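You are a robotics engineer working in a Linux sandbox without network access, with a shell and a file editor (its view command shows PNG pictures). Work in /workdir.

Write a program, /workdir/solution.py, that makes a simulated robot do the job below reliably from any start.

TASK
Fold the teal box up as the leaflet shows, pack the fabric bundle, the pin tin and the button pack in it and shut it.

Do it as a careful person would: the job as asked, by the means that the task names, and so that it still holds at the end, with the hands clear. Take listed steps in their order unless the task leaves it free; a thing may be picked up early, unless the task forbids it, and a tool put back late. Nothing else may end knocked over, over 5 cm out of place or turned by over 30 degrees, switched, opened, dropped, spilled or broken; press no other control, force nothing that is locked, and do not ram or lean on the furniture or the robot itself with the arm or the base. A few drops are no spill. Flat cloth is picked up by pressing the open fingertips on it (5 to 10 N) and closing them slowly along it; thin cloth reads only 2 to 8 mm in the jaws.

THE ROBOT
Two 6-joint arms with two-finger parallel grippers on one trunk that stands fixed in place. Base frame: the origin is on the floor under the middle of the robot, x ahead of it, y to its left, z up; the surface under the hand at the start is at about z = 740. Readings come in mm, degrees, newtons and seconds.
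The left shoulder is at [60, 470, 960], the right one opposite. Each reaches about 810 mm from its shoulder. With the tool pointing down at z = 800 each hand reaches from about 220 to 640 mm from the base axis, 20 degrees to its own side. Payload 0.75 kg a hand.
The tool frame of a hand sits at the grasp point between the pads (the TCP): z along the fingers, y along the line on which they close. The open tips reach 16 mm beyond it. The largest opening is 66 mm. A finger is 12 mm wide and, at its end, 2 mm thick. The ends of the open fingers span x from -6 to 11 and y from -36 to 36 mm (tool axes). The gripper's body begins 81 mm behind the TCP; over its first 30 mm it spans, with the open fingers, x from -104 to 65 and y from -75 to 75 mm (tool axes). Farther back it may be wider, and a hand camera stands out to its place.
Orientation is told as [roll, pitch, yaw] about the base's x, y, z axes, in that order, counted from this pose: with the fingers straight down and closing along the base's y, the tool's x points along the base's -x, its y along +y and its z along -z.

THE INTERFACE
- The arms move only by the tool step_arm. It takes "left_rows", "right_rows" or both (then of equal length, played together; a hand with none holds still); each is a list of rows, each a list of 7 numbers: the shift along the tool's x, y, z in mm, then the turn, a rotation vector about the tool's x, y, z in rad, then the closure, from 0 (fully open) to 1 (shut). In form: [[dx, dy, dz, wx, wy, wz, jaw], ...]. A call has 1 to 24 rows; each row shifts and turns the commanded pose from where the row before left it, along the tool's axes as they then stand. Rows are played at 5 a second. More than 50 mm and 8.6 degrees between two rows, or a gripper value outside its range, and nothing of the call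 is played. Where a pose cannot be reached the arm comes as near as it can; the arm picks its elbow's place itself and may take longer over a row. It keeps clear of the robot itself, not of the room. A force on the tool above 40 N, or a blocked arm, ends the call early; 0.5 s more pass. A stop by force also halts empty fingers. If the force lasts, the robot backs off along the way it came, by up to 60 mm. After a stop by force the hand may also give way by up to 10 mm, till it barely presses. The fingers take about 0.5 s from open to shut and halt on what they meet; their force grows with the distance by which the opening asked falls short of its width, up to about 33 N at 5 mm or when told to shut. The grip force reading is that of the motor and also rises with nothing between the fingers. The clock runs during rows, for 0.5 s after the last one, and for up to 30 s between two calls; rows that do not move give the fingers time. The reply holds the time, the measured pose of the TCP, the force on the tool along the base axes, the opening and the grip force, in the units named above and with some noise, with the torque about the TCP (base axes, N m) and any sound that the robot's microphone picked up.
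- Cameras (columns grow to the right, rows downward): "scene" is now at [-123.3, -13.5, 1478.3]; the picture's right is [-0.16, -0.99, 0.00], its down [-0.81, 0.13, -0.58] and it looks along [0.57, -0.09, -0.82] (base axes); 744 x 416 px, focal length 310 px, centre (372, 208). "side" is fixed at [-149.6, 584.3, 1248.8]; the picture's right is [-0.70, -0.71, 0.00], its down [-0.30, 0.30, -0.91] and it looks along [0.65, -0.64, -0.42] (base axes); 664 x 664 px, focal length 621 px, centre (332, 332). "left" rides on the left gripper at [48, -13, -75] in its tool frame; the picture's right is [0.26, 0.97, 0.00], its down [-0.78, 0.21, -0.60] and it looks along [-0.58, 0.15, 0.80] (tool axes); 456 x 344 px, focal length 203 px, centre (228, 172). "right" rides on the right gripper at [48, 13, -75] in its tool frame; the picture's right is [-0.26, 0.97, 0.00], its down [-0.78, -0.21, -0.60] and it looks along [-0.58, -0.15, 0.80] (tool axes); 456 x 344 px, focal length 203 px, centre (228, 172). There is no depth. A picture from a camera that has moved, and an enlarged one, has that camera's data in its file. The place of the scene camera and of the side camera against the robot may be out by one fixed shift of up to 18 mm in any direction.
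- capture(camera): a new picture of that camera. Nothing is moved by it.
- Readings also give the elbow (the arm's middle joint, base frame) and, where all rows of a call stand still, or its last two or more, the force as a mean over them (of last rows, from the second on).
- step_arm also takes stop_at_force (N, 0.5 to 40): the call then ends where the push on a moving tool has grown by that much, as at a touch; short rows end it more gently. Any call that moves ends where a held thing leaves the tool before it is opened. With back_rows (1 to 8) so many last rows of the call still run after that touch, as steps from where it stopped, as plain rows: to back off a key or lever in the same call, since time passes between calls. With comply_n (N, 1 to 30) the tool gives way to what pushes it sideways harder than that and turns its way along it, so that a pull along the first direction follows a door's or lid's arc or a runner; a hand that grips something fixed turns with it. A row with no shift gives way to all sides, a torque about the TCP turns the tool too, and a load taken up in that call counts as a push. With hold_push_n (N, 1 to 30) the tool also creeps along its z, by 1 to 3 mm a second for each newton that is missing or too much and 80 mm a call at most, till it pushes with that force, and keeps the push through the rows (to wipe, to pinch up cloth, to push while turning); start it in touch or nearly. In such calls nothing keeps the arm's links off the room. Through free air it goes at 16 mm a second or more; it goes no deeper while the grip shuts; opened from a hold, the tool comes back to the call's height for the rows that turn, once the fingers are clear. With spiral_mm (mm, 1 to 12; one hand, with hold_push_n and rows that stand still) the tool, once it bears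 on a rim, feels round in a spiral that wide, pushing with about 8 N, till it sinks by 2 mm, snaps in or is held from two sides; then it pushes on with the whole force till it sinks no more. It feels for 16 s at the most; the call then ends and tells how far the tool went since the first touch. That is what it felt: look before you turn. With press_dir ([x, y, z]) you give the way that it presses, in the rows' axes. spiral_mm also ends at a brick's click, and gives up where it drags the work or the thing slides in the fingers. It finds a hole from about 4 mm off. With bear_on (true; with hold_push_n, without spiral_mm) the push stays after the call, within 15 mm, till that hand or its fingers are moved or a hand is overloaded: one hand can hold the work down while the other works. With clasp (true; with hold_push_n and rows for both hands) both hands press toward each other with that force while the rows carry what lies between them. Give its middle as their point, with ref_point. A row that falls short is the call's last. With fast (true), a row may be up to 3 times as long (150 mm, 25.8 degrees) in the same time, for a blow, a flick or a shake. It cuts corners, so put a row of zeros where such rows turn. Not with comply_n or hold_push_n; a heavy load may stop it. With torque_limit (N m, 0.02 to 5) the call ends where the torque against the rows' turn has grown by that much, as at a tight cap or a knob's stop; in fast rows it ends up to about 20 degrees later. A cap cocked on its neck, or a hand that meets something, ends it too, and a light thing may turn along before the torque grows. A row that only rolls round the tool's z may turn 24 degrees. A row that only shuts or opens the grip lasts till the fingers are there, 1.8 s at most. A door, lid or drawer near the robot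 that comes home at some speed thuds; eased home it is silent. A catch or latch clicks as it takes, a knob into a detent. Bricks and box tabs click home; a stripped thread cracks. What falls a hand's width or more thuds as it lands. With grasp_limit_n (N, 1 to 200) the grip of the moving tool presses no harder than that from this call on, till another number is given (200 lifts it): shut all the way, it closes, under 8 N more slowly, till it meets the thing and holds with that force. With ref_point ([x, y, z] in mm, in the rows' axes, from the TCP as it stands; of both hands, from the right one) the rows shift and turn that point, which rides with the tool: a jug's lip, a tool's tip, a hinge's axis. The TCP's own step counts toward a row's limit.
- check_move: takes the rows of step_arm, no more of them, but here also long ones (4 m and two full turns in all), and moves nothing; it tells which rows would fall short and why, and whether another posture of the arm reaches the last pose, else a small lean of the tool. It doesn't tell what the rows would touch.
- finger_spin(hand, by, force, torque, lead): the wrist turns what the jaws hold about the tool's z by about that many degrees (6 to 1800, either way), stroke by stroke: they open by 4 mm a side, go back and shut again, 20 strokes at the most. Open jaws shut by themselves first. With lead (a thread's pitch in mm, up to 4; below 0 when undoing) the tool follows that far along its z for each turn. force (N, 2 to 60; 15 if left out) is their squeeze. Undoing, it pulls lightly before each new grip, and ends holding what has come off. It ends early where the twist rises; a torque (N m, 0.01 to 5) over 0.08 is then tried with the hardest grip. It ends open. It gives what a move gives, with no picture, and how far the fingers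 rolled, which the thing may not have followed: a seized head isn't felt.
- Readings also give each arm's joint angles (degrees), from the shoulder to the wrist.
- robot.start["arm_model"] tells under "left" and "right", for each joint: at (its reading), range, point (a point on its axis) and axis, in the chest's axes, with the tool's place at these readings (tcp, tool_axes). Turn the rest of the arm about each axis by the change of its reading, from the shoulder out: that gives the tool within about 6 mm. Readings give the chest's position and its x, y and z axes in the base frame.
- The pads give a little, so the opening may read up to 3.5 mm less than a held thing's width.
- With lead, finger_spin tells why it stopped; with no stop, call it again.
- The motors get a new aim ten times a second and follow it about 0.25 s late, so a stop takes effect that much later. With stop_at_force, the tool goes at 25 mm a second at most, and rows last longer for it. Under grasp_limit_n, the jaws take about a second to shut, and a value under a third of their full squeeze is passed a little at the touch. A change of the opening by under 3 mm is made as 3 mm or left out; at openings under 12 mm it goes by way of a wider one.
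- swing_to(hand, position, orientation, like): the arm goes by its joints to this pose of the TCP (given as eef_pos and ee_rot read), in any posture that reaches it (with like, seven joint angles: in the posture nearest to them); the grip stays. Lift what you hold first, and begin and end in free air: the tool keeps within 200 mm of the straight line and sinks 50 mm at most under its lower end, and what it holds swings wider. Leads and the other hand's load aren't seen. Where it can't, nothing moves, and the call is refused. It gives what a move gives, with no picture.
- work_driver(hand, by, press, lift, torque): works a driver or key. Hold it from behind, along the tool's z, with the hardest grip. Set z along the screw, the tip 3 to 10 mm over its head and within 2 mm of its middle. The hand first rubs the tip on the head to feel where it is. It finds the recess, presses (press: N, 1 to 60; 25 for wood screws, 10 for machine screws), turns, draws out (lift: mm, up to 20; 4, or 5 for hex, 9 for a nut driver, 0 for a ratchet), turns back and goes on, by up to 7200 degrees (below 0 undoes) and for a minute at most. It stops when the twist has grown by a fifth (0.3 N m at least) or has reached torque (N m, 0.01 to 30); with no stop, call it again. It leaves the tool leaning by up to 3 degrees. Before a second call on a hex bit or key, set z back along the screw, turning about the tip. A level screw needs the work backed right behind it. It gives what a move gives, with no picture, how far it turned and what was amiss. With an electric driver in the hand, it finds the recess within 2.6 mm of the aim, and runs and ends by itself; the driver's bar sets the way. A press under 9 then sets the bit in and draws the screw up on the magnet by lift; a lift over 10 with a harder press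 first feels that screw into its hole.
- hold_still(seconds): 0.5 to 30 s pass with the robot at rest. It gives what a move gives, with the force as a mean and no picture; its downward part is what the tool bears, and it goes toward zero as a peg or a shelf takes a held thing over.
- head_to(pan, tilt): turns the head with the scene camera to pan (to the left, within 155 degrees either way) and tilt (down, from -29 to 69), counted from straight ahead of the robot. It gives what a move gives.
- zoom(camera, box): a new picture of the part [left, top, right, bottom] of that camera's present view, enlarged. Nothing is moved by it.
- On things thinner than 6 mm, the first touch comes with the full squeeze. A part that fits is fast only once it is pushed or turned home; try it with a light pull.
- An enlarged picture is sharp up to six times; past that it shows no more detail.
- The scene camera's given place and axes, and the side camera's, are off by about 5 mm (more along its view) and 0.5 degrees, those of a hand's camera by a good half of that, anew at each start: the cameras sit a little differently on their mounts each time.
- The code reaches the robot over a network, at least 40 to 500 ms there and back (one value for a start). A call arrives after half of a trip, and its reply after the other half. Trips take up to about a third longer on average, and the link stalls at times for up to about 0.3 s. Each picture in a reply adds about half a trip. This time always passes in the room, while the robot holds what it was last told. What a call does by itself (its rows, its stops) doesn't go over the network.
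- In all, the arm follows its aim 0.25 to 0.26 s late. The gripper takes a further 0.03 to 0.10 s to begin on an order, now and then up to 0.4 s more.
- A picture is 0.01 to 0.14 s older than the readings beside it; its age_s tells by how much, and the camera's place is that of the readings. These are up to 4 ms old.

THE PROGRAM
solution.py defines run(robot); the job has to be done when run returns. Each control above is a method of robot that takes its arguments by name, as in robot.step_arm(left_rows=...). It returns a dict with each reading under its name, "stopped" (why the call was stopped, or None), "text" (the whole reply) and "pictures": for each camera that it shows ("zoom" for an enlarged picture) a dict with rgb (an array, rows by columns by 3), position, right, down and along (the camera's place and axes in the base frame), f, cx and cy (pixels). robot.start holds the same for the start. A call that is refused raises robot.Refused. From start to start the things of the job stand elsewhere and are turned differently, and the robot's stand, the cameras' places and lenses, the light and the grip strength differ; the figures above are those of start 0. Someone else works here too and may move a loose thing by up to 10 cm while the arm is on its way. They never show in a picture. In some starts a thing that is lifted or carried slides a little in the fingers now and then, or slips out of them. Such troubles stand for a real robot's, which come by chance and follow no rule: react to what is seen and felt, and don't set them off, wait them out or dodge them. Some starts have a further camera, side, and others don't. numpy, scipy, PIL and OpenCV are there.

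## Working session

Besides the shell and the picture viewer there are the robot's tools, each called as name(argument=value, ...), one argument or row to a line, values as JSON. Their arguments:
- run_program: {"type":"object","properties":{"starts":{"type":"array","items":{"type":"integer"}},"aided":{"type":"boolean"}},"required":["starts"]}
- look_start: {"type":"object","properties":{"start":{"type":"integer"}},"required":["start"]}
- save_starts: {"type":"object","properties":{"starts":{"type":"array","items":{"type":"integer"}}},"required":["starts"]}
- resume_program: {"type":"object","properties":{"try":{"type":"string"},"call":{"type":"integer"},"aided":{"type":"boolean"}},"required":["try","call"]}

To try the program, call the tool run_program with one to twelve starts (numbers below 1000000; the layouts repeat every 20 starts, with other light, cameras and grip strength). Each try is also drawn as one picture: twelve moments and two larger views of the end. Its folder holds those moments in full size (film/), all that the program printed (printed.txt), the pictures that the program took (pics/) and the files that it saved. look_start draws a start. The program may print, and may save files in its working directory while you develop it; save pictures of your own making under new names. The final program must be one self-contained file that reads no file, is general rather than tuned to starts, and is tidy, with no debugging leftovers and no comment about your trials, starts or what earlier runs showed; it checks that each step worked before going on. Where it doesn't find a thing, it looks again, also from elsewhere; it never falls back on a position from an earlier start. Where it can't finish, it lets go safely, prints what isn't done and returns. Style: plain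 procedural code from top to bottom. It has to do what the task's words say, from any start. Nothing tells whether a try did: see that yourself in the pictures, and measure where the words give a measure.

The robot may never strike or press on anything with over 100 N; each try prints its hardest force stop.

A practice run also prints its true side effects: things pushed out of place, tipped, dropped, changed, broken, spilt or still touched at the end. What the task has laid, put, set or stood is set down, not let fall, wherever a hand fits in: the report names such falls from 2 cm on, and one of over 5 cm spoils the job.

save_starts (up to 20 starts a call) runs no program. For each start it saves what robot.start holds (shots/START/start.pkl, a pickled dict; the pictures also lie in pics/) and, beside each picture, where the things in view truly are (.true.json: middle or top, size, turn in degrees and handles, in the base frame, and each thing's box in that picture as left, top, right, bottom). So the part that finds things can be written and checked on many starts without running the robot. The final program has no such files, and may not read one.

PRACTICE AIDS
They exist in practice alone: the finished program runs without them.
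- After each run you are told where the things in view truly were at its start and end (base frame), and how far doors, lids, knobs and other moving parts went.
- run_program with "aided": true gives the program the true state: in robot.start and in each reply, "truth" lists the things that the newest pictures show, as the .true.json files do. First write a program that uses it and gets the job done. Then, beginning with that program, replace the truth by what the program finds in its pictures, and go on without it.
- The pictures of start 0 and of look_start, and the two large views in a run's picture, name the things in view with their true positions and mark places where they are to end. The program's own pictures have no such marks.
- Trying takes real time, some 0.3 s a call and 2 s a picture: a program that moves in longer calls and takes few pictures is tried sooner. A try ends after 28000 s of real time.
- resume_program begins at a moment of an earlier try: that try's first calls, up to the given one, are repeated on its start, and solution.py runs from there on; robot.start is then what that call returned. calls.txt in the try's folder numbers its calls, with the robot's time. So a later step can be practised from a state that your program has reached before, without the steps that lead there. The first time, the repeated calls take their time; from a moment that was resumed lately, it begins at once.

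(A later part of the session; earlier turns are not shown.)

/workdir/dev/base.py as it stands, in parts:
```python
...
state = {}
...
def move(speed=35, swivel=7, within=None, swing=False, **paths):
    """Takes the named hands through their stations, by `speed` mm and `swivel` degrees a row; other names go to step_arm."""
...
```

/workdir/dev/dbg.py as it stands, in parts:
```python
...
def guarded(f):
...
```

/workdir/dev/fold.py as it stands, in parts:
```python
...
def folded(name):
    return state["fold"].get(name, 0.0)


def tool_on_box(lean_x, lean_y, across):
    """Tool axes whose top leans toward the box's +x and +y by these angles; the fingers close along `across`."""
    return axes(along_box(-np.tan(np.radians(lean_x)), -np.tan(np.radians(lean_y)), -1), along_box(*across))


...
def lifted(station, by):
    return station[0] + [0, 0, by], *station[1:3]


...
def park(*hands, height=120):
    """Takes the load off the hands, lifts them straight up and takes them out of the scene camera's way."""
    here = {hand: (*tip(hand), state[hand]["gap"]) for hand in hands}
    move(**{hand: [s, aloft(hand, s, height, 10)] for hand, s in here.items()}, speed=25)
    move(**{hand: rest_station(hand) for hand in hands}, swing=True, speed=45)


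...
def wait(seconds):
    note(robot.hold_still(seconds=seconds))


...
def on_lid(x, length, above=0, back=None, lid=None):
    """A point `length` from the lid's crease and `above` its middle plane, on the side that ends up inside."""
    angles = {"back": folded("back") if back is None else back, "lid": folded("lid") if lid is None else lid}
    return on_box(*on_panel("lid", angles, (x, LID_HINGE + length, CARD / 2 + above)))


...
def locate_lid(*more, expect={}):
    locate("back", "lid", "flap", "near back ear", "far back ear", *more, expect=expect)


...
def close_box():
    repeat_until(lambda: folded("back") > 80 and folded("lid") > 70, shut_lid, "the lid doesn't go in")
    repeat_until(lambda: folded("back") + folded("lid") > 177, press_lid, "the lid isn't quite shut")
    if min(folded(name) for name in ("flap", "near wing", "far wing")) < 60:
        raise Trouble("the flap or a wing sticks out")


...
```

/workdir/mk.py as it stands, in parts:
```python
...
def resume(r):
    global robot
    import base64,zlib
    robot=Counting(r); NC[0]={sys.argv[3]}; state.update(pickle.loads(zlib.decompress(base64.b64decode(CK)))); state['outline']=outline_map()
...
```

```bash
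cd /workdir && cat dev/pack.py dev/main.py; cat dev/dbg.py; cat mk.py; cat dev/f1.py dev/f2.py; ls runs/066_start44 | head -30
```

```text
# ---------------------------------------------------------------- finding the things to pack

THICK = 18.0


def rectangle(x0, x1, y):
    return np.array([(x0, -y), (x1, -y), (x1, y), (x0, y)], float)


# half length, half width and corner radius; colour; its patches seen from above, and how far down they go; place and turn in the tray
ITEMS = {
    "fabric bundle": dict(shape=(42.5, 25, 0), colour="red", patches=[rectangle(-42.5, -11, 25), rectangle(11, 42.5, 25)], depth=6, home=(0, 31, 0)),
    "pin tin": dict(shape=(25.5, 25.5, 25.5), colour="blue", patches=[25.5 * np.c_[cosd(np.arange(0, 360, 20)), sind(np.arange(0, 360, 20))]],
                    depth=6, home=(-25, -27, 0)),
    "button pack": dict(shape=(27.5, 20, 0), colour="yellow", patches=[rectangle(-27.5, 27.5, 20)], depth=THICK, home=(35, -29, 0)),
}


def colour_patches(picture, colour):
    """Numbers the patches of a colour that lie on the pale table or on the card, each filled out to its convex hull."""
    rgb = balanced(picture)
    r, g, b = np.moveaxis(rgb / (rgb.mean(2, keepdims=True) + 0.03), 2, 0)
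    mask = {"red": r - g - np.abs(g - b) > 0.3, "blue": b - np.maximum(r, g) > 0.3, "yellow": np.minimum(r, g) - b > 0.45}[colour]
    patches = np.zeros(mask.shape, np.int32)
    contours, _ = cv2.findContours(np.uint8(ndimage.binary_opening(mask, np.ones((2, 2)))), cv2.RETR_EXTERNAL, cv2.CHAIN_APPROX_SIMPLE)
    for hull in map(cv2.convexHull, contours):
        (x, y), radius = cv2.minEnclosingCircle(hull)
        around = np.radians(np.arange(0, 360, 10))
        if np.median(ndimage.map_coordinates(r - b, [y + 2 * radius * np.sin(around), x + 2 * radius * np.cos(around)], order=0, mode="nearest")) < 0.3:
            cv2.fillConvexPoly(patches, hull, 1)
    return ndimage.label(patches)[0]


def ground(place):
    return TABLE + CARD * in_tray(place)


def item_match(picture, patches, name, place):
    """The overlap of a thing, so placed, with the coloured patches that it touches; from 0 to 1."""
    item, top = ITEMS[name], ground(place) + THICK
    cover = np.zeros(patches.shape, np.uint8)
    for corners in item["patches"]:
        flat = place[:2] + corners @ rz(place[2])[:2, :2].T
        pixels = project(picture, [(*p, z) for p in flat for z in (top, top - item["depth"])]) - 0.5
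        cv2.fillConvexPoly(cover, np.int32(cv2.convexHull(np.float32(np.clip(pixels, -2000, 2000))) * 16), 1, shift=4)
    shared = np.bincount(patches[cover > 0], minlength=patches.max() + 1)
    sizes = np.bincount(patches.ravel())
    touched = (shared > 0.2 * sizes)[1:] | (shared > 0.2 * shared.sum())[1:]
    return shared[1:].sum() / max(1, shared[0] + np.where(touched, sizes[1:], shared[1:]).sum())


def fit_item(picture, name):
    """Overlap and place (x, y, angle) of each patch in a picture that may be this thing, the best first."""
    patches = np.pad(colour_patches(picture, ITEMS[name]["colour"]), 100)
    picture = dict(picture, cx=picture["cx"] + 100, cy=picture["cy"] + 100)
    fits = []
    for number, (rows, columns) in enumerate(ndimage.find_objects(patches), 1):
        pixels = np.argwhere(patches[rows, columns] == number)[:, ::-1] + [columns.start + 0.5, rows.start + 0.5]
        flat = on_level(picture, pixels, TABLE + THICK)[:, :2]
        middle = flat.mean(0)
        if not 500 < cv2.contourArea(cv2.convexHull(np.float32(flat))) < 6000 or np.linalg.norm(middle - state["box"][0][:2]) > 580:
            continue
        margin = 2 * max(rows.stop - rows.start, columns.stop - columns.start)
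        x0, y0 = max(0, columns.start - margin), max(0, rows.start - margin)
        part, view = patches[y0:rows.stop + margin, x0:columns.stop + margin], dict(picture, cx=picture["cx"] - x0, cy=picture["cy"] - y0)

        def score(x):
            return item_match(view, part, name, x)

        offset = ITEMS[name]["patches"][0].mean(0)
        x = max((np.r_[middle - rz(a)[:2, :2] @ offset, a] for a in np.radians(np.arange(0, 360, 15))), key=score)
        best = score(x)
        for step in (4, 2, 1, 0.5):
            for way in list(np.diag([step, step, step / 40])) * 3:
                for sign in (1, -1):
                    while (trial := score(x + sign * way)) > best:
                        x, best = x + sign * way, trial
        fits.append((best, x))
    return sorted(fits, key=lambda fit: -fit[0])


def spot_item(camera, name):
    """The thing's place as one camera sees it; None if it doesn't."""
    fits = fit_item(take(camera), name)
    if camera == "scene":
        closer = [fit_item(take(camera, np.r_[place[:2], TABLE + THICK], 80), name) for score, place in fits[:2] if score > 0.25]
        fits = sorted(sum(closer, []), key=lambda fit: -fit[0])
    spotted(camera, name, fits)
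    if fits and fits[0][0] > 0.55:
        state["items"][name] = fits[0][1]
        return fits[0][1]
    return None


def find_item(name):
    """Looks for a thing with the scene camera and with the left hand's, which goes from place to place until it is found."""
    p, R, gap = rest_station("left")
    for shift in ((0, 0, 0), (-80, -70, 0), (130, -60, 0), (0, -260, 0), (40, 150, 0)):
        move(left=(p + shift, R, gap), swing=True, speed=45)
        for camera in ("scene", "left"):
            place = spot_item(camera, name)
            if place is not None:
                return place
    raise Trouble(f"the {name} isn't to be seen")


# ---------------------------------------------------------------- packing

GRIP_HEIGHT = 5.0
PLATFORM = (-320, 0, 0, 500, 700, 0, 830)


def obstacles(but):
    """Upright blocks (x, y, angle, half length, half width, corner radius, top): the robot's platform, the tray's walls, the other things."""
    angle = box_place()[2]
    walls = [(*on_box(x, y, 0)[:2], angle, length, width, 0, TABLE + 53) for x, y, length, width in
             ((SIDE_HINGE, 0, 1.5, 87), (-SIDE_HINGE, 0, 1.5, 87), (0, SANDWICH, 83, 5), (0, 86, 83, 2))]
    return [PLATFORM] + walls + [(*place, *ITEMS[name]["shape"], ground(place) + THICK) for name, place in state["items"].items() if name != but]


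def clearance(points, blocks):
    least = np.inf
    for x, y, angle, length, width, radius, top in blocks:
        out = np.abs((points[:, :2] - [x, y]) @ rz(angle)[:2, :2]) - [length - radius, width - radius]
        beside = np.linalg.norm(np.maximum(out, 0), axis=1) + np.minimum(out.max(1), 0) - radius
        least = min(least, np.maximum(beside, points[:, 2] - top).min())
    return least


def hand_points(p, R, gap):
    """Points on the outsides of the fingers and on the corners of the gripper's body."""
    fingers = [(x * (5 + 0.37 * s), y * (gap / 2 + 2 + 0.45 * s), -s) for s in range(0, 61, 4) for x in (-1, 0, 1) for y in (-1, 1)]
    body = [(x, side * y, -97) for x, y in ((-110, 22), (-70, 22), (-32, 75), (28, 75), (62, 22)) for side in (-1, 1)]
    return p + np.array(fingers + body) @ R.T


def item_points(name, place):
    length, width, radius = ITEMS[name]["shape"]
    a = np.arange(5, 360, 10)
    rim = np.c_[np.clip(2 * cosd(a), -1, 1) * (length - radius) + radius * cosd(a), np.clip(2 * sind(a), -1, 1) * (width - radius) + radius * sind(a)]
    return np.c_[place[:2] + np.r_[rim, [(0, 0)]] @ rz(place[2])[:2, :2].T, np.full(len(a) + 1, TABLE)]


def heading_of(p):
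    return np.arctan2(*(p[:2] - SHOULDER["left"][:2])[::-1])


def carrying_at(xy, height, roll, lean, gap):
    """The left fingers round a thing whose bottom is at this height; rolled from the arm's heading, leaning about the line they close on."""
    return np.r_[xy[:2], height + GRIP_HEIGHT], rz(heading_of(xy) + roll) @ ry(np.radians(lean)) @ DOWN, gap


def grip_rolls(name, place, across):
    """The rolls at which the fingers close across the thing's width (0) or its length (1)."""
    turns = np.arange(0, 360, 30) if ITEMS[name]["shape"][2] else np.array([0, 180]) + 90 * across
    return [roll for roll in wrap(place[2] + np.radians(turns) - heading_of(place)) if abs(roll) < np.radians(160)]


def best_grip(name, place, across, lean, play):
    """Cost and roll of the best way to have the fingers, `play` wider than the thing, round it at a place."""
    options = [(np.inf, 0)]
    for roll in grip_rolls(name, place, across):
        station = carrying_at(place, ground(place), roll, lean, 2 * ITEMS[name]["shape"][1 - across] + play)
        q, reach = posture("left", *station[:2]), wrist_reach("left", *station[:2])
        if q is not None and reach < 584 and abs(q[4]) > 0.35 and abs(q[5]) < 2.9:
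            points = hand_points(*station)
            blocks = obstacles(name)
            room = min(clearance(points, blocks[1:]), clearance(points, blocks[:1]) - 12)
            if room > -4:
                options.append((3 * max(0, 8 - room) + max(0, reach - 560) / 2 + abs(roll) + abs(lean) / 5, roll))
    return min(options)


def plan_carry(name, place, targets, leans):
    """The cheapest way to carry a thing to one of the targets: (across, lean, roll there, target, roll at the target); None if there is none."""
    plans = []
    for across in (0, 1) if ITEMS[name]["shape"][1] < ITEMS[name]["shape"][0] < 30 else (0,):
        for lean in leans:
            cost, roll = best_grip(name, place, across, lean, 12)
            for target in targets if cost < np.inf else ():
                more, last_roll = best_grip(name, target, across, lean, 6)
                plans.append((cost + more + 6 * across + 5 * state["tried"].count((name, across, lean)), across, lean, roll, target, last_roll))
    best = min(plans, key=lambda plan: plan[0], default=[np.inf])
    return best[1:] if best[0] < np.inf else None


def choose_plan(name, place):
    """Straight to the thing's place in the tray, or to another free one there, or else first to a handier place on the table."""
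    def free(targets, room):
        return [target for target in targets if clearance(item_points(name, target), obstacles(name)) > room]

    def tray(x, y, angle):
        return np.r_[on_box(x, y, 0)[:2], box_place()[2] + np.radians(angle)]

    home = free([tray(*ITEMS[name]["home"])], 2)
    targets = home or free([tray(x, y, a) for x in range(-42, 43, 6) for y in range(-36, 49, 6) for a in (0, 90)], 3)
    table = free([np.array([x, y, a]) for x in (400, 480) for y in (220, 300, 380) for a in np.radians([0, 45, 90, 135])], 35)
    return plan_carry(name, place, targets, range(-20, 21, 10)) or plan_carry(name, place, table if targets else [], range(-36, 37, 12))


def hover(name):
    """Brings the open fingers over a thing; returns the plan for carrying it."""
    place = state["items"][name]
    plan = choose_plan(name, place)
    if plan is None:
        raise Trouble(f"the fingers can't get round the {name}")
    p, R, gap = carrying_at(place, ground(place), plan[2], plan[1], OPENING)
    move(left=(p - 100 * R[:, 2], R, gap), swing=True, speed=45, within=3)
    return plan


def pick_up(name):
    """Follows a thing until the hand's camera agrees on where it lies, then grips it; returns the plan for carrying it."""
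    for _ in range(5):
        last = state["items"][name]
        hover(name)
        locate_lid()
        place = spot_item("left", name)
        if place is None:
            find_item(name)
        elif np.linalg.norm((place - last)[:2]) < 12:
            break
    else:
        raise Trouble(f"the {name} doesn't stay where it was seen")
    plan = across, lean, roll, _, _ = hover(name)
    state["tried"].append((name, across, lean))
    width = 2 * ITEMS[name]["shape"][1 - across]
    p, R, gap = carrying_at(place, ground(place), roll, lean, min(OPENING, width + (10 if in_tray(place) else 18)))
    move(left=(p - 24 * R[:, 2], R, gap), speed=20, within=1)
    closer = spot_item("left", name)
    if closer is None or np.linalg.norm((closer - place)[:2]) > 5:
        raise Trouble(f"the {name} is no longer under the fingers")
    move(left=(p, R, gap), speed=8, within=2)
    move(left=[(p, R, 0)] * 7, grasp_limit_n=10)
    debug(f"gripped a{across} l{lean} r{np.degrees(roll):.0f}")
    if abs(state["reply"]["left_width"] - width + 1) > 7:
        raise Trouble(f"the {name} isn't between the fingers")
    return plan


def holding():
    return state["reply"]["left_width"] > 25 and "left the tool" not in (state["reply"]["stopped"] or "")


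def set_down(station):
    move(left=lifted(station, 24), speed=10, within=1)
    if not holding():
        raise Trouble("the thing has slipped out of the fingers")
    move(left=[station, pushing(station, 0, 0, -2)], speed=6)
    state["carrying"] = False
    debug("set")
    (p, R), gap = tip("left"), state["reply"]["left_width"] + 8
    move(left=[(p, R, 0)] + [(p, R, gap)] * 2, grasp_limit_n=200)
    move(left=(p + [0, 0, 30], R, gap), speed=8)
    park("left")


def carry_to(place, roll, lean):
    """Takes the held thing to over a place: low over the table, and higher than the walls near the box."""
    p, R = goal("left")[:2]
    way = []
    for at in np.linspace(np.r_[p[:2], wrap(np.arctan2(-R[0, 1], R[1, 1]) - heading_of(p))], np.r_[place[:2], roll], 13):
        near_box = np.linalg.norm(at[:2] - state["box"][0][:2]) < 185
        way.append(carrying_at(at, TABLE + (66 if near_box else 28), at[2], lean, 0))
    move(left=way, speed=22, swivel=6, within=1.5)


def carry(name):
    """Takes a thing to its place, and follows the box if that is moved meanwhile; if it can't get there, it puts the thing back."""
    keep_tray_at_spot()
    _, lean, roll, target, last_roll = pick_up(name)
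    place = state["items"][name]
    state["carrying"] = True
    try:
        carry_to(target, last_roll, lean)
        state["items"][name] = target
        locate()
        moved = state["items"][name]
        if off_spot(moved, target) > 6:
            target, last_roll = moved, last_roll + moved[2] - target[2] + heading_of(target) - heading_of(moved)
            carry_to(target, last_roll, lean)
    except Trouble:
        if holding():
            carry_to(place, roll, lean)
            set_down(carrying_at(place, ground(place), roll, lean, 0))
        raise
    set_down(carrying_at(target, ground(target), last_roll, lean, 0))
    state["set_down"].add((name, in_tray(target)))


def packed(name):
    """A thing that has merely fallen into the tray is still to be set in its place, if the fingers get round it."""
    place = find_item(name)
    x, y, _ = ((item_points(name, place) - state["box"][0]) @ state["box"][1]).T
    if np.abs(x).max() > 75 or y.min() < -66 or y.max() > 84:
        return False
    return (name, True) in state["set_down"] or [grip[0] for grip in state["tried"]].count(name) > 3 or choose_plan(name, place) is None


def pack():
    """Packs the things one by one, then checks on all of them once more."""
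    for name in ITEMS:
        spot_item("scene", name)
    for name in [*ITEMS, *ITEMS]:
        repeat_until(lambda: packed(name), lambda: carry(name), f"the {name} isn't in the box", 6)
    locate_lid()


# ---------------------------------------------------------------- the job

STEPS = [("find the flat box", calibrate), ("fold up the sides", raise_sides), ("fold in the ears", tuck_ears),
         ("fold and latch the front wall", close_front), ("fold the back wall, the wings and the flap", prepare_lid),
         ("pack the three things", pack), ("shut the lid", close_box)]


def run(the_robot):
    begin(the_robot)
    for number, (what, step) in enumerate(STEPS):
        try:
            step()
        except (Trouble, robot.Refused, np.linalg.LinAlgError) as trouble:
            withdraw()
            print(f"Stopped, as {trouble}. Not done: " + "; ".join(left for left, _ in STEPS[number:]) + ".")
            return
        print(f"Done: {what}.")
import pickle, time
np.set_printoptions(precision=1, suppress=True, linewidth=200)
TRUE={}; NC=[0]; DATA=[]; VERBOSE=[True]
NAMES={'right side':'near side','left side':'far side','right front ear':'near front ear','left front ear':'far front ear','right back ear':'near back ear','left back ear':'far back ear',
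 'front wall':'front','wall top':'top','inner wall':'inner','back wall':'back','lid':'lid','lid flap':'flap','right lid wing':'near wing','left lid wing':'far wing'}
SHORT={'near side':'RS','far side':'LS','near front ear':'RFE','far front ear':'LFE','near back ear':'RBE','far back ear':'LBE','front':'FW','top':'WT','inner':'IW','back':'BW','lid':'L','flap':'LF','near wing':'RW','far wing':'LW'}
class Counting:
    def __init__(s,r): s.r=r; s.start=r.start; s.Refused=r.Refused
    def __getattr__(s,k):
        f=getattr(s.r,k)
        def g(**kw):
            o=f(**kw); NC[0]+=1
            if k=='step_arm': TRUE.clear()
            if 'truth' in o and o.get('pictures'):
                TRUE.update({t['name']:t for t in o['truth']})
            if o.get('stopped'): log('  stopped:',o['stopped'][:90])
            if o.get('heard'): log('  heard:',o['heard'])
            return o
        return g
def log(*a):
    open('log.txt','a').write(f'[{NC[0]}] '+' '.join(map(str,a))+'\n')
def true_fold(): return {NAMES[n[9:]]:t['now'] for n,t in TRUE.items() if n[9:] in NAMES and 'now' in t}
def truth_line():
    t=TRUE.get('teal box'); f=true_fold()
    if state.get('packing') and not at_rest('left'): return str([(n[:3],[int(x) for x in TRUE[n]['centre']],TRUE[n]['tilt']) for n in ITEMS if n in TRUE])+f" tip {tip('left')[0].round()}"
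    return (f"box {[int(x) for x in t['centre']]} y{t['yaw']:.0f} t{t['tilt']} " if t else '')+' '.join(f"{SHORT[n]}={f[n]:.0f}" for n in SHORT if n in f and abs(f[n])>1.5)
def hands_line():
    c,B=state['box']; o=[]
    for h in HANDS:
        p,R=tip(h); g=goal(h)
        if not at_rest(h): o.append(f"{h[0]} p={(B.T@(p-c)).round().astype(int)} e={(B.T@(p-g[0])).round().astype(int)} F={(B.T@np.array(state['reply'][h+'_wrist_force'])).round().astype(int)} w={state['reply'][h+'_width']}")
    return ' | '.join(o)
def debug(tag):
    if not VERBOSE[0]: return
    take('scene',*((tip('left')[0],180) if state.get('packing') else (on_box(0,-70,40),105) if folded('inner')<90 or folded('front')<80 else (on_box(0,80,70),180)))
    log(' ',tag+':',truth_line(),'|',hands_line())
def checkpoint():
    pickle.dump({k:v for k,v in state.items() if k not in('outline',) and not k.startswith('_')},open(f'ck{NC[0]}.pkl','wb'))
def seen(pictures,place,found,free,share):
    import sys
    tag=sys._getframe(2).f_code.co_name; t=TRUE.get('teal box'); f=true_fold()
    err=np.r_[place[:2]-t['centre'][:2],np.degrees(wrap(place[2]-np.radians(t['yaw'])))] if t else None
    log(f"{tag}: at {place[:2].round().astype(int)} y{np.degrees(place[2])%360:.0f} err {err} t{t and t['tilt']} ag {share:.2f} "+' '.join(f"{SHORT[n]}={found[n]:.0f}/{f.get(n,np.nan):.0f}" for n in free)+' ; '+' '.join(f"{SHORT[n]}={f[n]:.0f}" for n in f if n not in free and abs(f[n]-found.get(n,0))>4))
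    pickle.dump(dict(tag=tag,pics=[{k:p[k] for k in('rgb','at','axes','f','cx','cy')} for p in pictures],prior=(box_place(),dict(state['fold'])),place=place,found=found,free=free,truth=dict(TRUE),true_fold=f),open(f'loc{NC[0]}.pkl','wb'))
    if share>0.86:
        note_box(place); state['fold']=found; checkpoint()
def guarded(f):
    import traceback
    try: f()
    except Exception as e:
        fr=[x for x in traceback.extract_tb(e.__traceback__) if x.name not in('move','guarded','repeat_until','<lambda>')]
        print('FAILED',NC[0],repr(e)[:150],[f'{x.name}:{x.lineno}' for x in fr[-3:]]); log('FAILED',repr(e))
        try: debug('failed')
        except Exception: pass
    print('end',NC[0],truth_line())
def spotted(camera,name,fits):
    t=TRUE.get(name)
    log(f"  {camera} {name}: "+' '.join(f"{s:.2f} {p[:2].round().astype(int)} {np.degrees(p[2])%180:.0f}" for s,p in fits[:2]), t and f"true {[int(x) for x in t['centre']]} {t['yaw']%180:.0f} t{t['tilt']}")
#!/usr/bin/env python3
"""mk.py exp.py [run call] : builds solution.py from dev parts; with run+call embeds that checkpoint (resume(r) restores it)"""
import sys,base64,glob,pickle,os,zlib
parts=[p for p in ('base','look','track','fold','pack') if os.path.exists(f'dev/{p}.py')]
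s=''.join(open(f'dev/{p}.py').read() for p in parts)+open('dev/dbg.py').read()
if len(sys.argv)>2:
    f=glob.glob(f'runs/{sys.argv[2]}*/ck{sys.argv[3]}.pkl')[0]; st=pickle.load(open(f,'rb'))
    for k,v in list(st.items()):
        if k.endswith(' view'): st[k]=dict(v,rgb=v['rgb']*0)
    st.pop('dcam',None)
    import numpy as np
    for h in('left','right'): st[h]['push']=np.r_[st[h]['push'],0,0,0][:6]
    s+=f'''
CK={base64.b64encode(zlib.compress(pickle.dumps(st)))!r}
def resume(r):
    global robot
    import base64,zlib
    robot=Counting(r); NC[0]={sys.argv[3]}; state.update(pickle.loads(zlib.decompress(base64.b64decode(CK)))); state['outline']=outline_map()
'''
    print(f)
open('solution.py','w').write(s+open(sys.argv[1]).read())
def job():
    calibrate()
    raise_sides()
    tuck_ears()
    close_front()
    prepare_lid()
    state['packing']=1; pack(); state['packing']=0
    close_box()
def run(r):
    begin(Counting(r)); guarded(job)
VERBOSE[0]=False
def job():
    calibrate()
    raise_sides()
    tuck_ears()
    close_front()
    prepare_lid()
    state['packing']=1; pack(); state['packing']=0
    close_box()
def run(r):
    begin(Counting(r)); guarded(job)
calls.txt
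ck490.pkl
ck524.pkl
ck528.pkl
ck547.pkl
ck572.pkl
ck593.pkl
ck625.pkl
ck635.pkl
ck665.pkl
ck698.pkl
ck731.pkl
film
film.png
loc490.pkl
loc524.pkl
loc528.pkl
loc547.pkl
loc572.pkl
loc593.pkl
loc625.pkl
loc635.pkl
loc665.pkl
loc698.pkl
loc731.pkl
log.txt
pics
printed.txt
solution.py
```

```bash
cd /workdir && cut -c1-170 runs/066_start44/log.txt | tail -40; cat dev/track.py
```

```text
[564]   scene pin tin: 0.97 [425  44] 36 true [426, 45, 752] 27 t0
[567]   scene button pack: 0.95 [471 261] 95 true [470, 261, 749] 93 t0
[572] locate_lid: at [402  15] y182 err [0.1 0.  0.2] t0 ag 0.93 BW=37/nan L=6/nan LF=67/67 RBE=85/nan LBE=84/nan ; WT=85 IW=94
[573]   left button pack: 0.97 [470 260] 92 true [470, 261, 749] 93 t0
[581]   left button pack: 0.98 [470 260] 93 true [470, 261, 749] 93 t0
[585]   gripped a0 l0 r-61: [('fab', [401, -14, 752], 0), ('pin', [426, 45, 752], 0), ('but', [470, 261, 749], 0)] tip [470. 258. 744.] | l p=[ -77 -241    4] e=[ 1  2 -1
[593] carry: at [402  15] y182 err [-0.   0.   0.2] t0 ag 0.93  ; WT=85 IW=94
[605]   set: [('fab', [401, -14, 752], 0), ('pin', [426, 45, 752], 0), ('but', [365, 44, 752], 0)] tip [366.  44. 747.] | l p=[ 35 -30   7] e=[ 0 -1 -1] F=[ 0 -1  4] w=38
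[612]   scene button pack: 0.79 [376  45] 6 true [365, 45, 752] 5 t0
[616]   scene fabric bundle: 0.88 [402 -14] 4 0.88 [402 -14] 4 true [401, -13, 752] 3 t0
[619]   scene pin tin: 0.97 [425  45] 31 true [425, 45, 752] 28 t0
[622]   scene button pack: 0.79 [374  45] 6 true [365, 45, 752] 5 t0
[625] locate_lid: at [402  15] y182 err [-0.  -1.   0.2] t0 ag 0.93 BW=37/nan L=6/7 LF=67/67 RBE=85/nan LBE=85/nan ; WT=85 IW=94
[635] locate_lid: at [402  15] y182 err [-0.   0.   0.2] t0 ag 0.93 BW=-1/nan L=5/4 LF=66/67 RBE=84/nan LBE=82/nan ; WT=85 IW=94
[642]   behind: box [402, 17, 741] y-178 t0 LS=89 RFE=90 LFE=90 FW=90 WT=85 IW=94 L=3 LF=97 RW=87 LW=92 | l p=[  0 -90  45] e=[0 0 1] F=[ 7 -6  4] w=0.0 | r p=[  2 197  6
[644]   risen: box [402, 18, 741] y-177 t0 RFE=90 LFE=90 RBE=84 LBE=83 FW=90 WT=85 IW=94 L=4 RW=87 LW=92 | l p=[ -1 -91  44] e=[-1  0  0] F=[ 6 -6  4] w=0.0 | r p=[  2 12
[646]   cradled: box [402, 17, 741] y-177 t0 RS=89 LS=89 RFE=90 LFE=90 RBE=84 LBE=83 FW=90 WT=85 IW=94 L=4 | l p=[ -1 -91  44] e=[-1  0  0] F=[ 7 -6  4] w=0.0 | r p=[ 3 6
[653]   at flap: box [402, 17, 741] y-177 t0 RS=89 LS=89 RFE=90 LFE=90 RBE=84 LBE=83 FW=90 WT=85 IW=94 L=4 | l p=[  0 -63 147] e=[0 1 1] F=[ 6 -7  0] w=38.0 | r p=[ 2 64 
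[655]   flap in: box [402, 17, 741] y-177 t0 RS=89 LS=89 RFE=90 LFE=90 RBE=84 LBE=83 FW=90 WT=85 IW=94 L=4 | l p=[  7 -39 115] e=[7 8 2] F=[  9 -10   0] w=38.0 | r p=[ 4 
[657]   lowered: box [402, 17, 741] y-177 t0 RS=89 LS=89 RFE=90 LFE=90 RBE=84 LBE=83 FW=90 WT=85 IW=94 L=4 | l p=[  5 -51  74] e=[5 8 4] F=[-7  9 -2] w=38.0 | r p=[ 4 59 
[659]   pressed: box [402, 17, 741] y-177 t0 RS=89 LS=89 RFE=90 LFE=90 RBE=84 LBE=83 FW=90 WT=85 IW=94 L=4 | l p=[  0 -76  44] e=[ 0 -3 -4] F=[-3  3  3] w=60.0 | r p=[ 2 
[665] shut_lid: at [402  16] y183 err [-0.  -0.5  0.2] t0 ag 0.91 BW=6/nan L=-5/4 ; LF=71 WT=85 IW=94
[675]   behind: box [402, 19, 741] y-177 t0 LS=89 RFE=90 LFE=90 FW=90 WT=85 IW=94 L=3 LF=95 RW=87 LW=92 | l p=[ -1 -91  45] e=[-1  0  1] F=[-5  4 -7] w=0.0 | r p=[  0 197
[677]   risen: box [402, 21, 741] y-177 t0 RFE=90 LFE=90 RBE=84 LBE=83 FW=90 WT=85 IW=94 L=4 RW=87 LW=92 | l p=[ -3 -92  45] e=[-3 -2  1] F=[-5  4 -7] w=0.0 | r p=[  0 12
[679]   cradled: box [402, 21, 741] y-177 t0 RS=89 LS=89 RFE=90 LFE=90 RBE=84 LBE=83 FW=90 WT=85 IW=94 L=4 | l p=[ -3 -92  45] e=[-3 -2  1] F=[-6  3 -6] w=0.0 | r p=[ 3 6
[686]   at flap: box [402, 20, 741] y-177 t0 RS=89 LS=89 RFE=90 LFE=90 RBE=84 LBE=83 FW=90 WT=85 IW=94 L=4 | l p=[  1 -64 135] e=[ 1 -2 -1] F=[ 6 -7 -1] w=38.0 | r p=[ 2 
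[688]   flap in: box [402, 20, 741] y-177 t0 RS=89 LS=89 RFE=90 LFE=90 RBE=84 LBE=83 FW=90 WT=85 IW=94 L=4 | l p=[  8 -40 113] e=[8 7 0] F=[  8 -10  -1] w=38.0 | r p=[ 5 
[690]   lowered: box [402, 20, 741] y-177 t0 RS=89 LS=89 RFE=90 LFE=90 RBE=84 LBE=83 FW=90 WT=85 IW=94 L=4 | l p=[  3 -53  75] e=[3 7 5] F=[-7  9 -2] w=38.0 | r p=[ 5 57 
[692]   pressed: box [402, 20, 741] y-177 t0 RS=89 LS=89 RFE=90 LFE=90 RBE=84 LBE=83 FW=90 WT=85 IW=94 L=4 | l p=[  1 -77  42] e=[ 1 -4 -6] F=[-2  3  4] w=60.0 | r p=[ 2 
[698] shut_lid: at [402  20] y183 err [-0.  -0.5  0.2] t0 ag 0.92 BW=3/nan L=1/4 ; LF=72 IW=94
[710]   behind: box [402, 22, 741] y-177 t0 LS=89 RFE=90 LFE=90 FW=90 WT=85 IW=94 L=3 LF=98 RW=87 LW=92 | l p=[ -1 -91  47] e=[-1  0  3] F=[-1  0 -6] w=0.0 | r p=[  0 195
[712]   risen: box [401, 22, 741] y-176 t0 RFE=90 LFE=90 RBE=84 LBE=83 FW=90 WT=85 IW=94 L=4 RW=87 LW=92 | l p=[ -2 -91  46] e=[-2 -1  2] F=[-1  0 -6] w=0.0 | r p=[  0 12
[714]   cradled: box [401, 22, 741] y-176 t0 RS=89 LS=89 RFE=90 LFE=90 RBE=84 LBE=83 FW=90 WT=85 IW=94 L=4 | l p=[ -2 -91  46] e=[-2 -1  2] F=[-1  0 -6] w=0.0 | r p=[ 3 6
[719]   at flap: box [401, 22, 741] y-176 t0 RS=89 LS=89 RFE=90 LFE=90 RBE=84 LBE=83 FW=90 WT=85 IW=94 L=4 | l p=[ -1 -62 137] e=[-1  0  0] F=[-9  9 -2] w=37.4 | r p=[ 2 
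[721]   flap in: box [401, 22, 741] y-176 t0 RS=89 LS=89 RFE=90 LFE=90 RBE=84 LBE=83 FW=90 WT=85 IW=94 L=4 | l p=[  8 -39 112] e=[ 8  7 -1] F=[  8 -10   0] w=37.4 | r p=[
[723]   lowered: box [401, 22, 741] y-176 t0 RS=89 LS=89 RFE=90 LFE=90 RBE=84 LBE=83 FW=90 WT=85 IW=94 L=4 | l p=[  4 -51  75] e=[4 8 5] F=[-7  8 -3] w=37.4 | r p=[ 6 58 
[725]   pressed: box [401, 22, 741] y-176 t0 RS=89 LS=89 RFE=90 LFE=90 RBE=84 LBE=83 FW=90 WT=85 IW=94 L=4 | l p=[  1 -77  42] e=[ 1 -4 -6] F=[-1  3  4] w=59.4 | r p=[ 3 
[731] shut_lid: at [401  21] y184 err [ 0.2 -1.   0.4] t0 ag 0.92 BW=5/nan L=-5/4 ; LF=73 IW=94
[731] FAILED Trouble("the lid doesn't go in")
[732]   failed: box [401, 22, 741] y-176 t0 RFE=90 LFE=90 FW=90 WT=85 IW=94 L=4 LF=73 RW=87 LW=92 | 

# ---------------------------------------------------------------- the box as it is being folded

def mirrored(half):
    return half + [(-x, y) for x, y in reversed(half)]


# name: (panel it hangs on, a point of its crease, the way from the crease into the panel, outline), all on the flat blank
PANELS = {
    "floor": (None, None, None, mirrored([(81.5, -86.6), (81.5, 86.5)])),
    "front": ("floor", (0, -86.6), (0, -1), mirrored([(83, -137.8), (83, -86.6)])),
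    "top": ("front", (0, -137.8), (0, -1), mirrored([(78.6, -144.4), (78.6, -137.8)])),
    "inner": ("top", (0, -144.4), (0, -1), mirrored([(75.7, -193), (78.3, -144.4)])),
    "back": ("floor", (0, 86.5), (0, 1), mirrored([(81.5, 86.5), (81.5, 137.4)])),
    "lid": ("back", (0, 137.4), (0, 1), mirrored([(77.2, 137.4), (77.2, 300.8)])),
    "flap": ("lid", (0, 300.8), (0, 1), mirrored([(72.3, 300.8), (60.7, 343.8)])),
}
for sign, where in ((1, "near"), (-1, "far")):
    for name, parent, crease, way, corners in (
            ("side", "floor", (81.5, 0), (1, 0), [(81.5, -84), (132.5, -84), (132.5, 84), (81.5, 84)]),
            ("front ear", where + " side", (0, -83.2), (0, -1), [(85, -84), (85, -143), (120.3, -143), (130.3, -123), (130.3, -84)]),
            ("back ear", where + " side", (0, 83.2), (0, 1), [(85, 84), (130.3, 84), (130.3, 121.4), (120.3, 141.7), (85, 141.7)]),
            ("wing", "lid", (77.2, 0), (1, 0), [(77.2, 143.6), (91.8, 149), (111.8, 175), (120, 191.6), (120, 277.4), (77.2, 293.8)])):
        PANELS[f"{where} {name}"] = (parent, (sign * crease[0], crease[1]), (sign * way[0], way[1]), [(sign * x, y) for x, y in corners])


def panel_frame(name, angles):
    """Turn and shift that carry points of the flat blank to where the panel is, in the box's frame."""
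    parent, crease, way, _ = PANELS[name]
    if parent is None:
        return np.eye(3), np.zeros(3)
    R, shift = panel_frame(parent, angles)
    crease = np.r_[crease, CARD / 2]
    fold = turn(np.radians(angles.get(name, 0.0)) * np.array([way[1], -way[0], 0]))
    return R @ fold, shift + R @ (crease - fold @ crease)


def on_panel(name, angles, point):
    R, shift = panel_frame(name, angles)
    return np.asarray(point, float) @ R.T + shift


def cut_edges():
    """Points along the card's cut edges, each with its outward direction and the number of its panel."""
    points = []
    for number, (_, _, _, corners) in enumerate(PANELS.values()):
        corners = np.array(corners, float)
        for a, b in zip(corners, np.roll(corners, 1, 0)):
            outward = unit([b[1] - a[1], a[0] - b[0]])
            outward *= np.sign(outward @ (a - corners.mean(0)))
            count = max(1, round(np.linalg.norm(b - a) / EDGE_STEP))
            for s in (np.arange(count) + 0.5) / count:
                p = a + s * (b - a)
                if not any(inside_panel(other, p + 4 * outward) for other in PANELS if joined(other, list(PANELS)[number])):
                    points.append([*p, CARD / 2, *outward, 0, number])
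    points = np.array(points)
    return points[:, :3], points[:, 3:6], points[:, 6].astype(int)


def joined(a, b):
    return PANELS[a][0] == b or PANELS[b][0] == a


def inside_panel(name, point):
    return cv2.pointPolygonTest(np.float32(PANELS[name][3]), (float(point[0]), float(point[1])), False) >= 0


def panel_map():
    """The number of the panel at each square millimetre of the flat blank; -1 beside it."""
    numbers = np.full((750, 480), -1, np.int16)
    for number, (_, _, _, corners) in enumerate(PANELS.values()):
        cv2.fillPoly(numbers, [np.round(corners - MAP_CORNER).astype(np.int32)], number)
    return numbers


CREASES = [name for name in PANELS if name != "floor"]
MOST_FOLDED = {"top": 100, "inner": 115}
CHAINS = [{"front": range(0, 95, 9), "top": range(0, 101, 20), "inner": range(0, 111, 22)}, {"back": range(0, 95, 6), "lid": range(0, 95, 6)}]
EDGE_STEP = 5.0
EDGES = cut_edges()
PANEL_MAP = panel_map()
SLABS = [np.array([(x, y, z) for x, y in corners for z in (CARD / 2, CARD)]) for _, _, _, corners in PANELS.values()]


def balanced(picture):
    """The picture's colours as shares of the table's colour."""
    rgb = cv2.GaussianBlur(picture["rgb"].astype(np.float32), (0, 0), 0.6)
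    light = rgb.min(2) > np.percentile(rgb.min(2), 70)
    return rgb / np.median(rgb[light], 0)


def box_evidence(picture):
    """Per pixel: how much it looks like a face of the card (or, below zero, like none), and like a cut edge."""
    rgb = balanced(picture)
    r, g, b = np.moveaxis(rgb, 2, 0)
    grey = rgb.mean(2)
    tint = (np.minimum(g, b) - r) / (grey + 0.08)
    face = np.clip((tint - 0.3) / 0.2, -1, 1)
    robot_part = cv2.morphologyEx(np.uint8((grey < 0.4) & (np.abs(tint) < 0.2)), cv2.MORPH_OPEN, np.ones((7, 7), np.uint8))
    around = (face > 0) | (robot_part > 0) if state["items"] else face > 0
    walled_in = ndimage.binary_fill_holes(ndimage.binary_closing(around, iterations=3)) & (face < 0)
    patches = cv2.morphologyEx(np.uint8(walled_in), cv2.MORPH_OPEN, np.ones((7, 7), np.uint8))
    known = cv2.dilate(robot_part | patches, np.ones((5, 5), np.uint8)) == 0
    warm = (r - g) / (grey + 0.08)
    edge = np.clip(cv2.morphologyEx(warm, cv2.MORPH_TOPHAT, np.ones((9, 9), np.uint8)) / 0.3 - 0.4, -0.4, 1)
    return np.float32(face * known), np.float32(cv2.GaussianBlur(edge * known, (0, 0), 0.8))


def box_match(picture, evidence, place, angles):
    """How well the box, so placed and folded, explains the picture; in pixels."""
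    origin, B = blank_frame(place)
    frames = [panel_frame(name, angles) for name in PANELS]
    turns = np.array([B @ R for R, _ in frames])
    shifts = np.array([origin + B @ shift for _, shift in frames])
    cover = np.zeros(evidence[0].shape, np.uint8)
    for slab, R, shift in zip(SLABS, turns, shifts):
        hull = cv2.convexHull(np.float32(project(picture, slab @ R.T + shift) - 0.5))
        cv2.fillConvexPoly(cover, np.int32(hull * 16), 1, shift=4)
    points, outward, owner = EDGES
    points = np.einsum("nij,nj->ni", turns[owner], points) + shifts[owner]
    sight = picture["at"] - points
    distance = np.linalg.norm(sight, axis=1)
    facing = np.maximum((np.einsum("nij,nj->ni", turns[owner], outward) * sight).sum(1), 0) / distance
    flat, toward = (points - shifts[:, None]) @ turns, sight @ turns
    share = (CARD / 2 - flat[..., 2]) / np.where(np.abs(toward[..., 2]) < 1e-6, 1e-6, toward[..., 2])
    hit = np.clip(flat[..., :2] + share[..., None] * toward[..., :2] - MAP_CORNER, 0, [479, 749]).astype(int)
    hidden = ((share * distance > 2) & (PANEL_MAP[hit[..., 1], hit[..., 0]] == np.arange(len(PANELS))[:, None])).any(0)
    area = ~hidden * facing * CARD * EDGE_STEP * (picture["f"] / distance) ** 2
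    pixels = project(picture, points)[:, ::-1].T - 0.5
    face, edge = (ndimage.map_coordinates(e, pixels, order=1) for e in evidence)
    return cv2.mean(evidence[0], cover)[0] * cv2.countNonZero(cover) + area @ (3 * edge - face), cover


def fit_box(pictures, place, angles, free):
    """The place and the `free` angles that explain the pictures best. The first picture alone fixes the place."""
    evidence = [box_evidence(picture) for picture in pictures]
    count = 3 + len(free)
    start = np.r_[place[:2], np.degrees(place[2]), [angles.get(name, 0.0) for name in free], np.zeros(2 * len(pictures) - 2)]
    known = {}

    def unpack(x):
        return np.r_[x[:2], np.radians(x[2])], {**angles, **dict(zip(free, np.clip(x[3:count], -5, [MOST_FOLDED.get(name, 150) for name in free])))}

    def match(k, x):
        slip = np.r_[0, 0, x[count:]][2 * k:2 * k + 2]
        key = (k, *x[:count], *slip)
        if key not in known:
            picture = dict(pictures[k], at=pictures[k]["at"] + pictures[k]["axes"][:, :2] @ slip)
            known[key] = box_match(picture, evidence[k], *unpack(x))[0] - 3 * slip @ slip
        return known[key]

    def score(x):
        return sum(match(k, x) for k in range(len(pictures))) - 1.5 * np.abs(x - start)[3:count].sum()

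    single = list(np.diag(np.r_[1, 1, 0.4, [1.2] * len(free), np.ones(len(start) - count)]))
    ways = single + [single[2] + single[0] * k for k in (-0.8, 0.8)]
    ways += [single[3 + i] - k * single[3 + j] for i, a in enumerate(free) for j, b in enumerate(free) if PANELS[b][0] == a for k in (1, 1.4)]
    x, best = start, score(start)
    for step in (8, 4, "chains", "sweep", 4, 2, "sweep", 2, 1, 0.5):
        if step in ("chains", "sweep"):
            for grid in CHAINS if step == "chains" else [{name: range(-4, 125, 4)} for name in free]:
                if set(grid) <= set(free):
                    trials = np.tile(x, (1 + np.prod([len(values) for values in grid.values()]), 1))
                    trials[1:, [3 + free.index(name) for name in grid]] = list(itertools.product(*grid.values()))
                    x = max(trials, key=score)
                    best = score(x)
            continue
        for _ in range(8):
            before = best
            for way in ways:
                for sign in (1, -1):
                    while (trial := score(x + sign * step * way)) > best:
                        x, best = x + sign * step * way, trial
            if best == before:
                break
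    place, angles = unpack(x)
    place = fit_box(pictures[:1], place, angles, ())[0] if len(pictures) > 1 else place
    return place, angles, agreement(pictures[0], evidence[0], place, angles)


def agreement(picture, evidence, place, angles):
    """The overlap of the box, so placed and folded, with the card in the picture; from 0 to 1."""
    cover = box_match(picture, evidence, place, angles)[1] > 0
    patches, _ = ndimage.label(evidence[0] > 0)
    card = np.isin(patches, patches[cover & (patches > 0)]) & (ndimage.distance_transform_edt(~cover) < 12)
    return np.sum(cover & card) / max(1, np.sum((cover & (evidence[0] != 0)) | card))


def box_place():
    origin, B = state["box"]
    return np.array([origin[0], origin[1], np.arctan2(B[1, 0], B[0, 0])])


def in_tray(place):
    return np.abs((place[:2] - state["box"][0][:2]) @ state["box"][1][:2, :2]).max() < 72


def note_box(place):
    """Notes where the box now stands; what lies in it has gone along."""
    before = box_place()
    turned = wrap(place[2] - before[2])
    for name, item in state["items"].items():
        if in_tray(item):
            state["items"][name] = np.r_[place[:2] + rz(turned)[:2, :2] @ (item - before)[:2], item[2] + turned]
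    state["box"] = blank_frame(place)


def at_rest(hand):
    return np.linalg.norm(goal(hand)[0] - rest_station(hand)[0]) < 25


def locate(*free, expect={}, expect_place=None):
    """Measures where the box stands and how far the named creases are folded; looks further if it isn't as expected."""
    place = box_place() if expect_place is None else expect_place
    angles = {**state["fold"], **expect}
    middle = blank_frame(place)[0] + blank_frame(place)[1] @ [0, 70, 50]
    for attempt in range(4):
        pictures = [take(name, middle, 330 if attempt else 220) for name in ["scene"] + [hand for hand in HANDS if at_rest(hand)]]
        guess = place
        if attempt > 1:
            around = [place + [dx, dy, a] for dx in (-70, 0, 70) for dy in (-70, 0, 70) for a in (0, -0.4, 0.4)]
            fits = [fit_box(pictures[:1], start, angles, ()) for start in around]
            guess = max(fits, key=lambda fit: fit[2] - 0.2 * abs(wrap(fit[0][2] - place[2])))[0]
        found_place, found, share = fit_box(pictures, guess, angles, state["loose"] if attempt else free)
        seen(pictures, found_place, found, state["loose"] if attempt else free, share)
        if share > (0.7 if state["items"] and not at_rest("left") else 0.86):
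            note_box(found_place)
            state["fold"] = found
            return
    raise Trouble("the box doesn't look as it should")
```

```bash
cd /workdir && cat > dev/g9.py <<'EOF'
def job():
    state['packing']=0
    R=tool_on_box(0,10,(1,0,0))
    def low(b,l,ln=40): return on_lid(0,ln,0,b,l),R,0
    move(right=lifted(low(folded('back'),folded('lid')),150),swing=True); move(right=[low(folded('back'),folded('lid')),low(0,8)],speed=8); wait(6)
    move(right=lifted(low(0,8),200),speed=15); park('right'); locate_lid()
    close_box()
def run(r):
    resume(r); guarded(job); print(''.join(re.sub(r' (RS|LS|RBE|LBE|FW|WT|IW|RFE|LFE)=[\d/na]+','',l)[:190].strip()+'\n' for l in open('log.txt') if not re.search('scene |left (fab|pin|but)',l)))
EOF
python3 mk.py dev/g9.py 066_start44 625; sed -n 620,630p runs/066_start44/calls.txt
```

```text
runs/066_start44/ck625.pkl
620 1135.1 s step_arm
621 1135.3 s capture
622 1135.6 s zoom
623 1136.0 s zoom
624 1136.2 s zoom
625 1136.5 s zoom
626 1143.0 s step_arm
627 1148.5 s step_arm
628 1149.8 s step_arm
629 1156.4 s hold_still
630 1160.0 s step_arm
```

resume_program(
  try="066_start44",
  call=625,
  aided=true,
)

```text
start 44: the program ran to its end; ended at 1657 s after 268 calls; force stops 0; side effects: none; picture: runs/067_start44/film.png
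truly, at the start (base frame, mm): teal box middle [463.0, -91.0, 741.0], turned -167.0 degrees; fabric bundle middle [265.0, 226.0, 749.0], turned -151.0 degrees; teal box inside top [463.0, -93.0, 743.0], turned -167.0 degrees; pin tin middle [370.0, 362.0, 749.0], turned -96.0 degrees; button pack middle [470.0, 261.0, 749.0], turned -87.0 degrees; teal box right side middle [359.0, -116.0, 741.0], turned to -0.0 degrees (shut 90.0, open 0.0); teal box right front ear middle [333.0, -6.0, 741.0], turned to -0.0 degrees (shut 90.0, open 0.0); teal box front wall middle [437.0, 18.0, 741.0], turned to -0.0 degrees (shut 90.0, open 0.0); teal box wall top middle [430.0, 46.0, 741.0], turned to -0.0 degrees (shut 90.0, open 0.0); teal box right back ear middle [384.0, -225.0, 741.0], turned to 0.0 degrees (shut 90.0, open 0.0); teal box inner wall middle [424.0, 74.0, 741.0], turned to -0.0 degrees (shut 90.0, open 0.0); teal box back wall middle [489.0, -201.0, 741.0], turned to -0.0 degrees (shut 90.0, open 0.0); teal box left side middle [567.0, -67.0, 741.0], turned to -0.0 degrees (shut 90.0, open 0.0); teal box left front ear middle [541.0, 43.0, 741.0], turned to -0.0 degrees (shut 90.0, open 0.0); teal box right lid wing middle [420.0, -330.0, 741.0], turned to 0.0 degrees (shut 90.0, open 0.0); teal box left back ear middle [593.0, -175.0, 741.0], turned to 0.0 degrees (shut 90.0, open 0.0)
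truly, at the end (base frame, mm): teal box middle [401.0, 17.0, 741.0], turned -178.0 degrees; fabric bundle middle [400.0, -10.0, 752.0], turned 2.0 degrees; teal box inside top [401.0, 15.0, 743.0], turned -178.0 degrees; pin tin middle [425.0, 47.0, 752.0], turned -153.0 degrees; button pack middle [365.0, 48.0, 752.0], turned 5.0 degrees; teal box lid flap middle [411.0, -262.0, 852.0], turned to 66.7 degrees (shut 90.0, open 0.0); folded yellow t-shirt middle [368.0, -653.0, 771.0], turned -89.0 degrees; folded yellow t-shirt middle [366.0, -650.0, 750.0], turned -91.0 degrees; teal box right lid wing middle [330.0, -187.0, 814.0], turned to 87.3 degrees (shut 90.0, open 0.0); teal box lid middle [408.0, -191.0, 795.0], turned to 7.0 degrees (shut 90.0, open 0.0); teal box left lid wing middle [484.0, -182.0, 814.0], turned to 91.9 degrees (shut 90.0, open 0.0); teal box wall top middle [398.0, 100.0, 793.0], turned to 81.3 degrees (shut 90.0, open 0.0); teal box front wall middle [398.0, 104.0, 767.0], turned to 89.5 degrees (shut 90.0, open 0.0); teal box inner wall middle [399.0, 97.0, 768.0], turned to 97.8 degrees (shut 90.0, open 0.0); thread cone middle [645.0, 615.0, 771.0], turned -90.0 degrees; teal box back wall middle [405.0, -94.0, 750.0], turned to 19.5 degrees (shut 90.0, open 0.0)
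truly, parts that move: teal box right side turns from 90 (shut) to 0 (open) degrees: -0 at the start, -0 to 89.1 on the way, 89 at the end; teal box right front ear turns from 90 (shut) to 0 (open) degrees: -0 at the start, -0 to 89.6 on the way, 89.6 at the end; teal box front wall turns from 90 (shut) to 0 (open) degrees: -0 at the start, -0 to 90.3 on the way, 89.5 at the end; teal box wall top turns from 90 (shut) to 0 (open) degrees: -0 at the start, -0 to 86.9 on the way, 81.3 at the end; teal box right back ear turns from 90 (shut) to 0 (open) degrees: 0 at the start, 0 to 88.2 on the way, 83.9 at the end; teal box inner wall turns from 90 (shut) to 0 (open) degrees: -0 at the start, -0 to 98.6 on the way, 97.8 at the end; teal box back wall turns from 90 (shut) to 0 (open) degrees: -0 at the start, -0 to 71.3 on the way, 19.5 at the end; teal box left side turns from 90 (shut) to 0 (open) degrees: -0 at the start, -0 to 89 on the way, 88.8 at the end
=[6 5 4] w=64.1
[803] locate_lid: at [400  18] y183 err [-0.1 -0.5 -0.4] t0 ag 0.94 BW=19/20 L=7/7 LF=67/67 ;
[804]   MISHAP the back wall can't be raised: box [400, 18, 741] y-177 t0 BW=20 L=7 LF=67 RW=87 LW=92 |
[807] repeat_until: at [399  18] y183 err [-0.6 -0.5 -0.4] t0 ag 0.94 BW=20/20 L=6/7 LF=67/67 RW=88/87 LW=94/92 ;
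[822]   under: box [400, 21, 768] y-177 t17 BW=18 L=7 LF=67 RW=87 LW=92 | l p=[  1 -88  14] e=[1 0 0] F=[-9  9 -6] w=8.4 | r p=[  0 194  66] e=[ 0 -1  2] F=[7 3 5] w=13.9
[824]   down: box [400, 18, 741] y-177 t0 BW=30 L=9 LF=67 RW=87 LW=92 | l p=[  1 -86  12] e=[ 1 -3 -2] F=[  8 -11  14] w=8.4 | r p=[  0 194  66] e=[ 0 -1  2] F=[6 3 6] w=13.9
[826]   propped: box [400, 18, 741] y-177 t0 BW=70 L=12 RW=87 LW=92 | l p=[  1 -86  12] e=[ 1 -3 -2] F=[  8 -12  14] w=8.4 | r p=[  0 123  77] e=[ 0  0 -1] F=[8 5 6] w=63.8
[834] locate_lid: at [400  18] y183 err [ 0.4  0.  -0.4] t0 ag 0.94 BW=19/20 L=7/7 LF=67/67 ;
[849]   under: box [401, 22, 766] y-178 t17 BW=18 L=7 LF=67 RW=87 LW=92 | l p=[ -1 -89  14] e=[-1 -2  0] F=[ 4 -3  2] w=8.4 | r p=[ -1 195  63] e=[-1 -1 -1] F=[7 2 6] w=13.9
[851]   down: box [402, 19, 741] y-178 t0 BW=30 L=8 LF=67 RW=87 LW=92 | l p=[ -1 -87  14] e=[-1 -4  0] F=[  6 -10  12] w=8.4 | r p=[ -1 195  63] e=[-1 -1 -1] F=[6 2 6] w=13.9
[853]   propped: box [402, 19, 742] y-178 t0 BW=70 L=12 RW=87 LW=92 | l p=[ -1 -87  14] e=[-1 -4  0] F=[ 5 -9 13] w=8.4 | r p=[  0 124  77] e=[ 0  1 -1] F=[8 4 5] w=64.1
[861] locate_lid: at [401  18] y182 err [ 0.4 -0.5 -0. ] t0 ag 0.93 BW=21/20 L=7/7 LF=66/67 ;
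[876]   under: box [400, 19, 766] y-178 t16 BW=18 L=7 LF=67 RW=87 LW=92 | l p=[  0 -87  15] e=[0 1 0] F=[ 8 -7  1] w=8.4 | r p=[  3 195  64] e=[ 3 -1  0] F=[7 3 6] w=13.9
[878]   down: box [401, 17, 741] y-178 t0 BW=30 L=8 LF=67 RW=87 LW=92 | l p=[ -2 -84  14] e=[-2 -1  0] F=[ 5 -8 13] w=8.4 | r p=[  2 195  64] e=[ 2 -1  0] F=[8 2 6] w=13.9
[880]   propped: box [401, 17, 741] y-178 t0 BW=71 L=12 RW=87 LW=92 | l p=[ -2 -85  14] e=[-2 -1  0] F=[ 5 -9 13] w=8.4 | r p=[ -2 124  78] e=[-2  1  0] F=[7 5 5] w=64.1
[888] locate_lid: at [401  16] y182 err [ 0.  -0.5 -0. ] t0 ag 0.93 BW=19/20 L=8/7 LF=66/67 ;
[889]   MISHAP the back wall can't be raised: box [401, 17, 741] y-178 t0 BW=20 L=7 LF=67 RW=87 LW=92 |
[892] repeat_until: at [401  16] y182 err [ 0.1 -0.5  0.2] t0 ag 0.93 BW=19/20 L=8/7 LF=67/67 RW=87/87 LW=95/92 ;
[892] FAILED Trouble("the lid doesn't go in")
[893]   failed: box [401, 17, 741] y-178 t0 BW=20 L=7 LF=67 RW=87 LW=92 |
```

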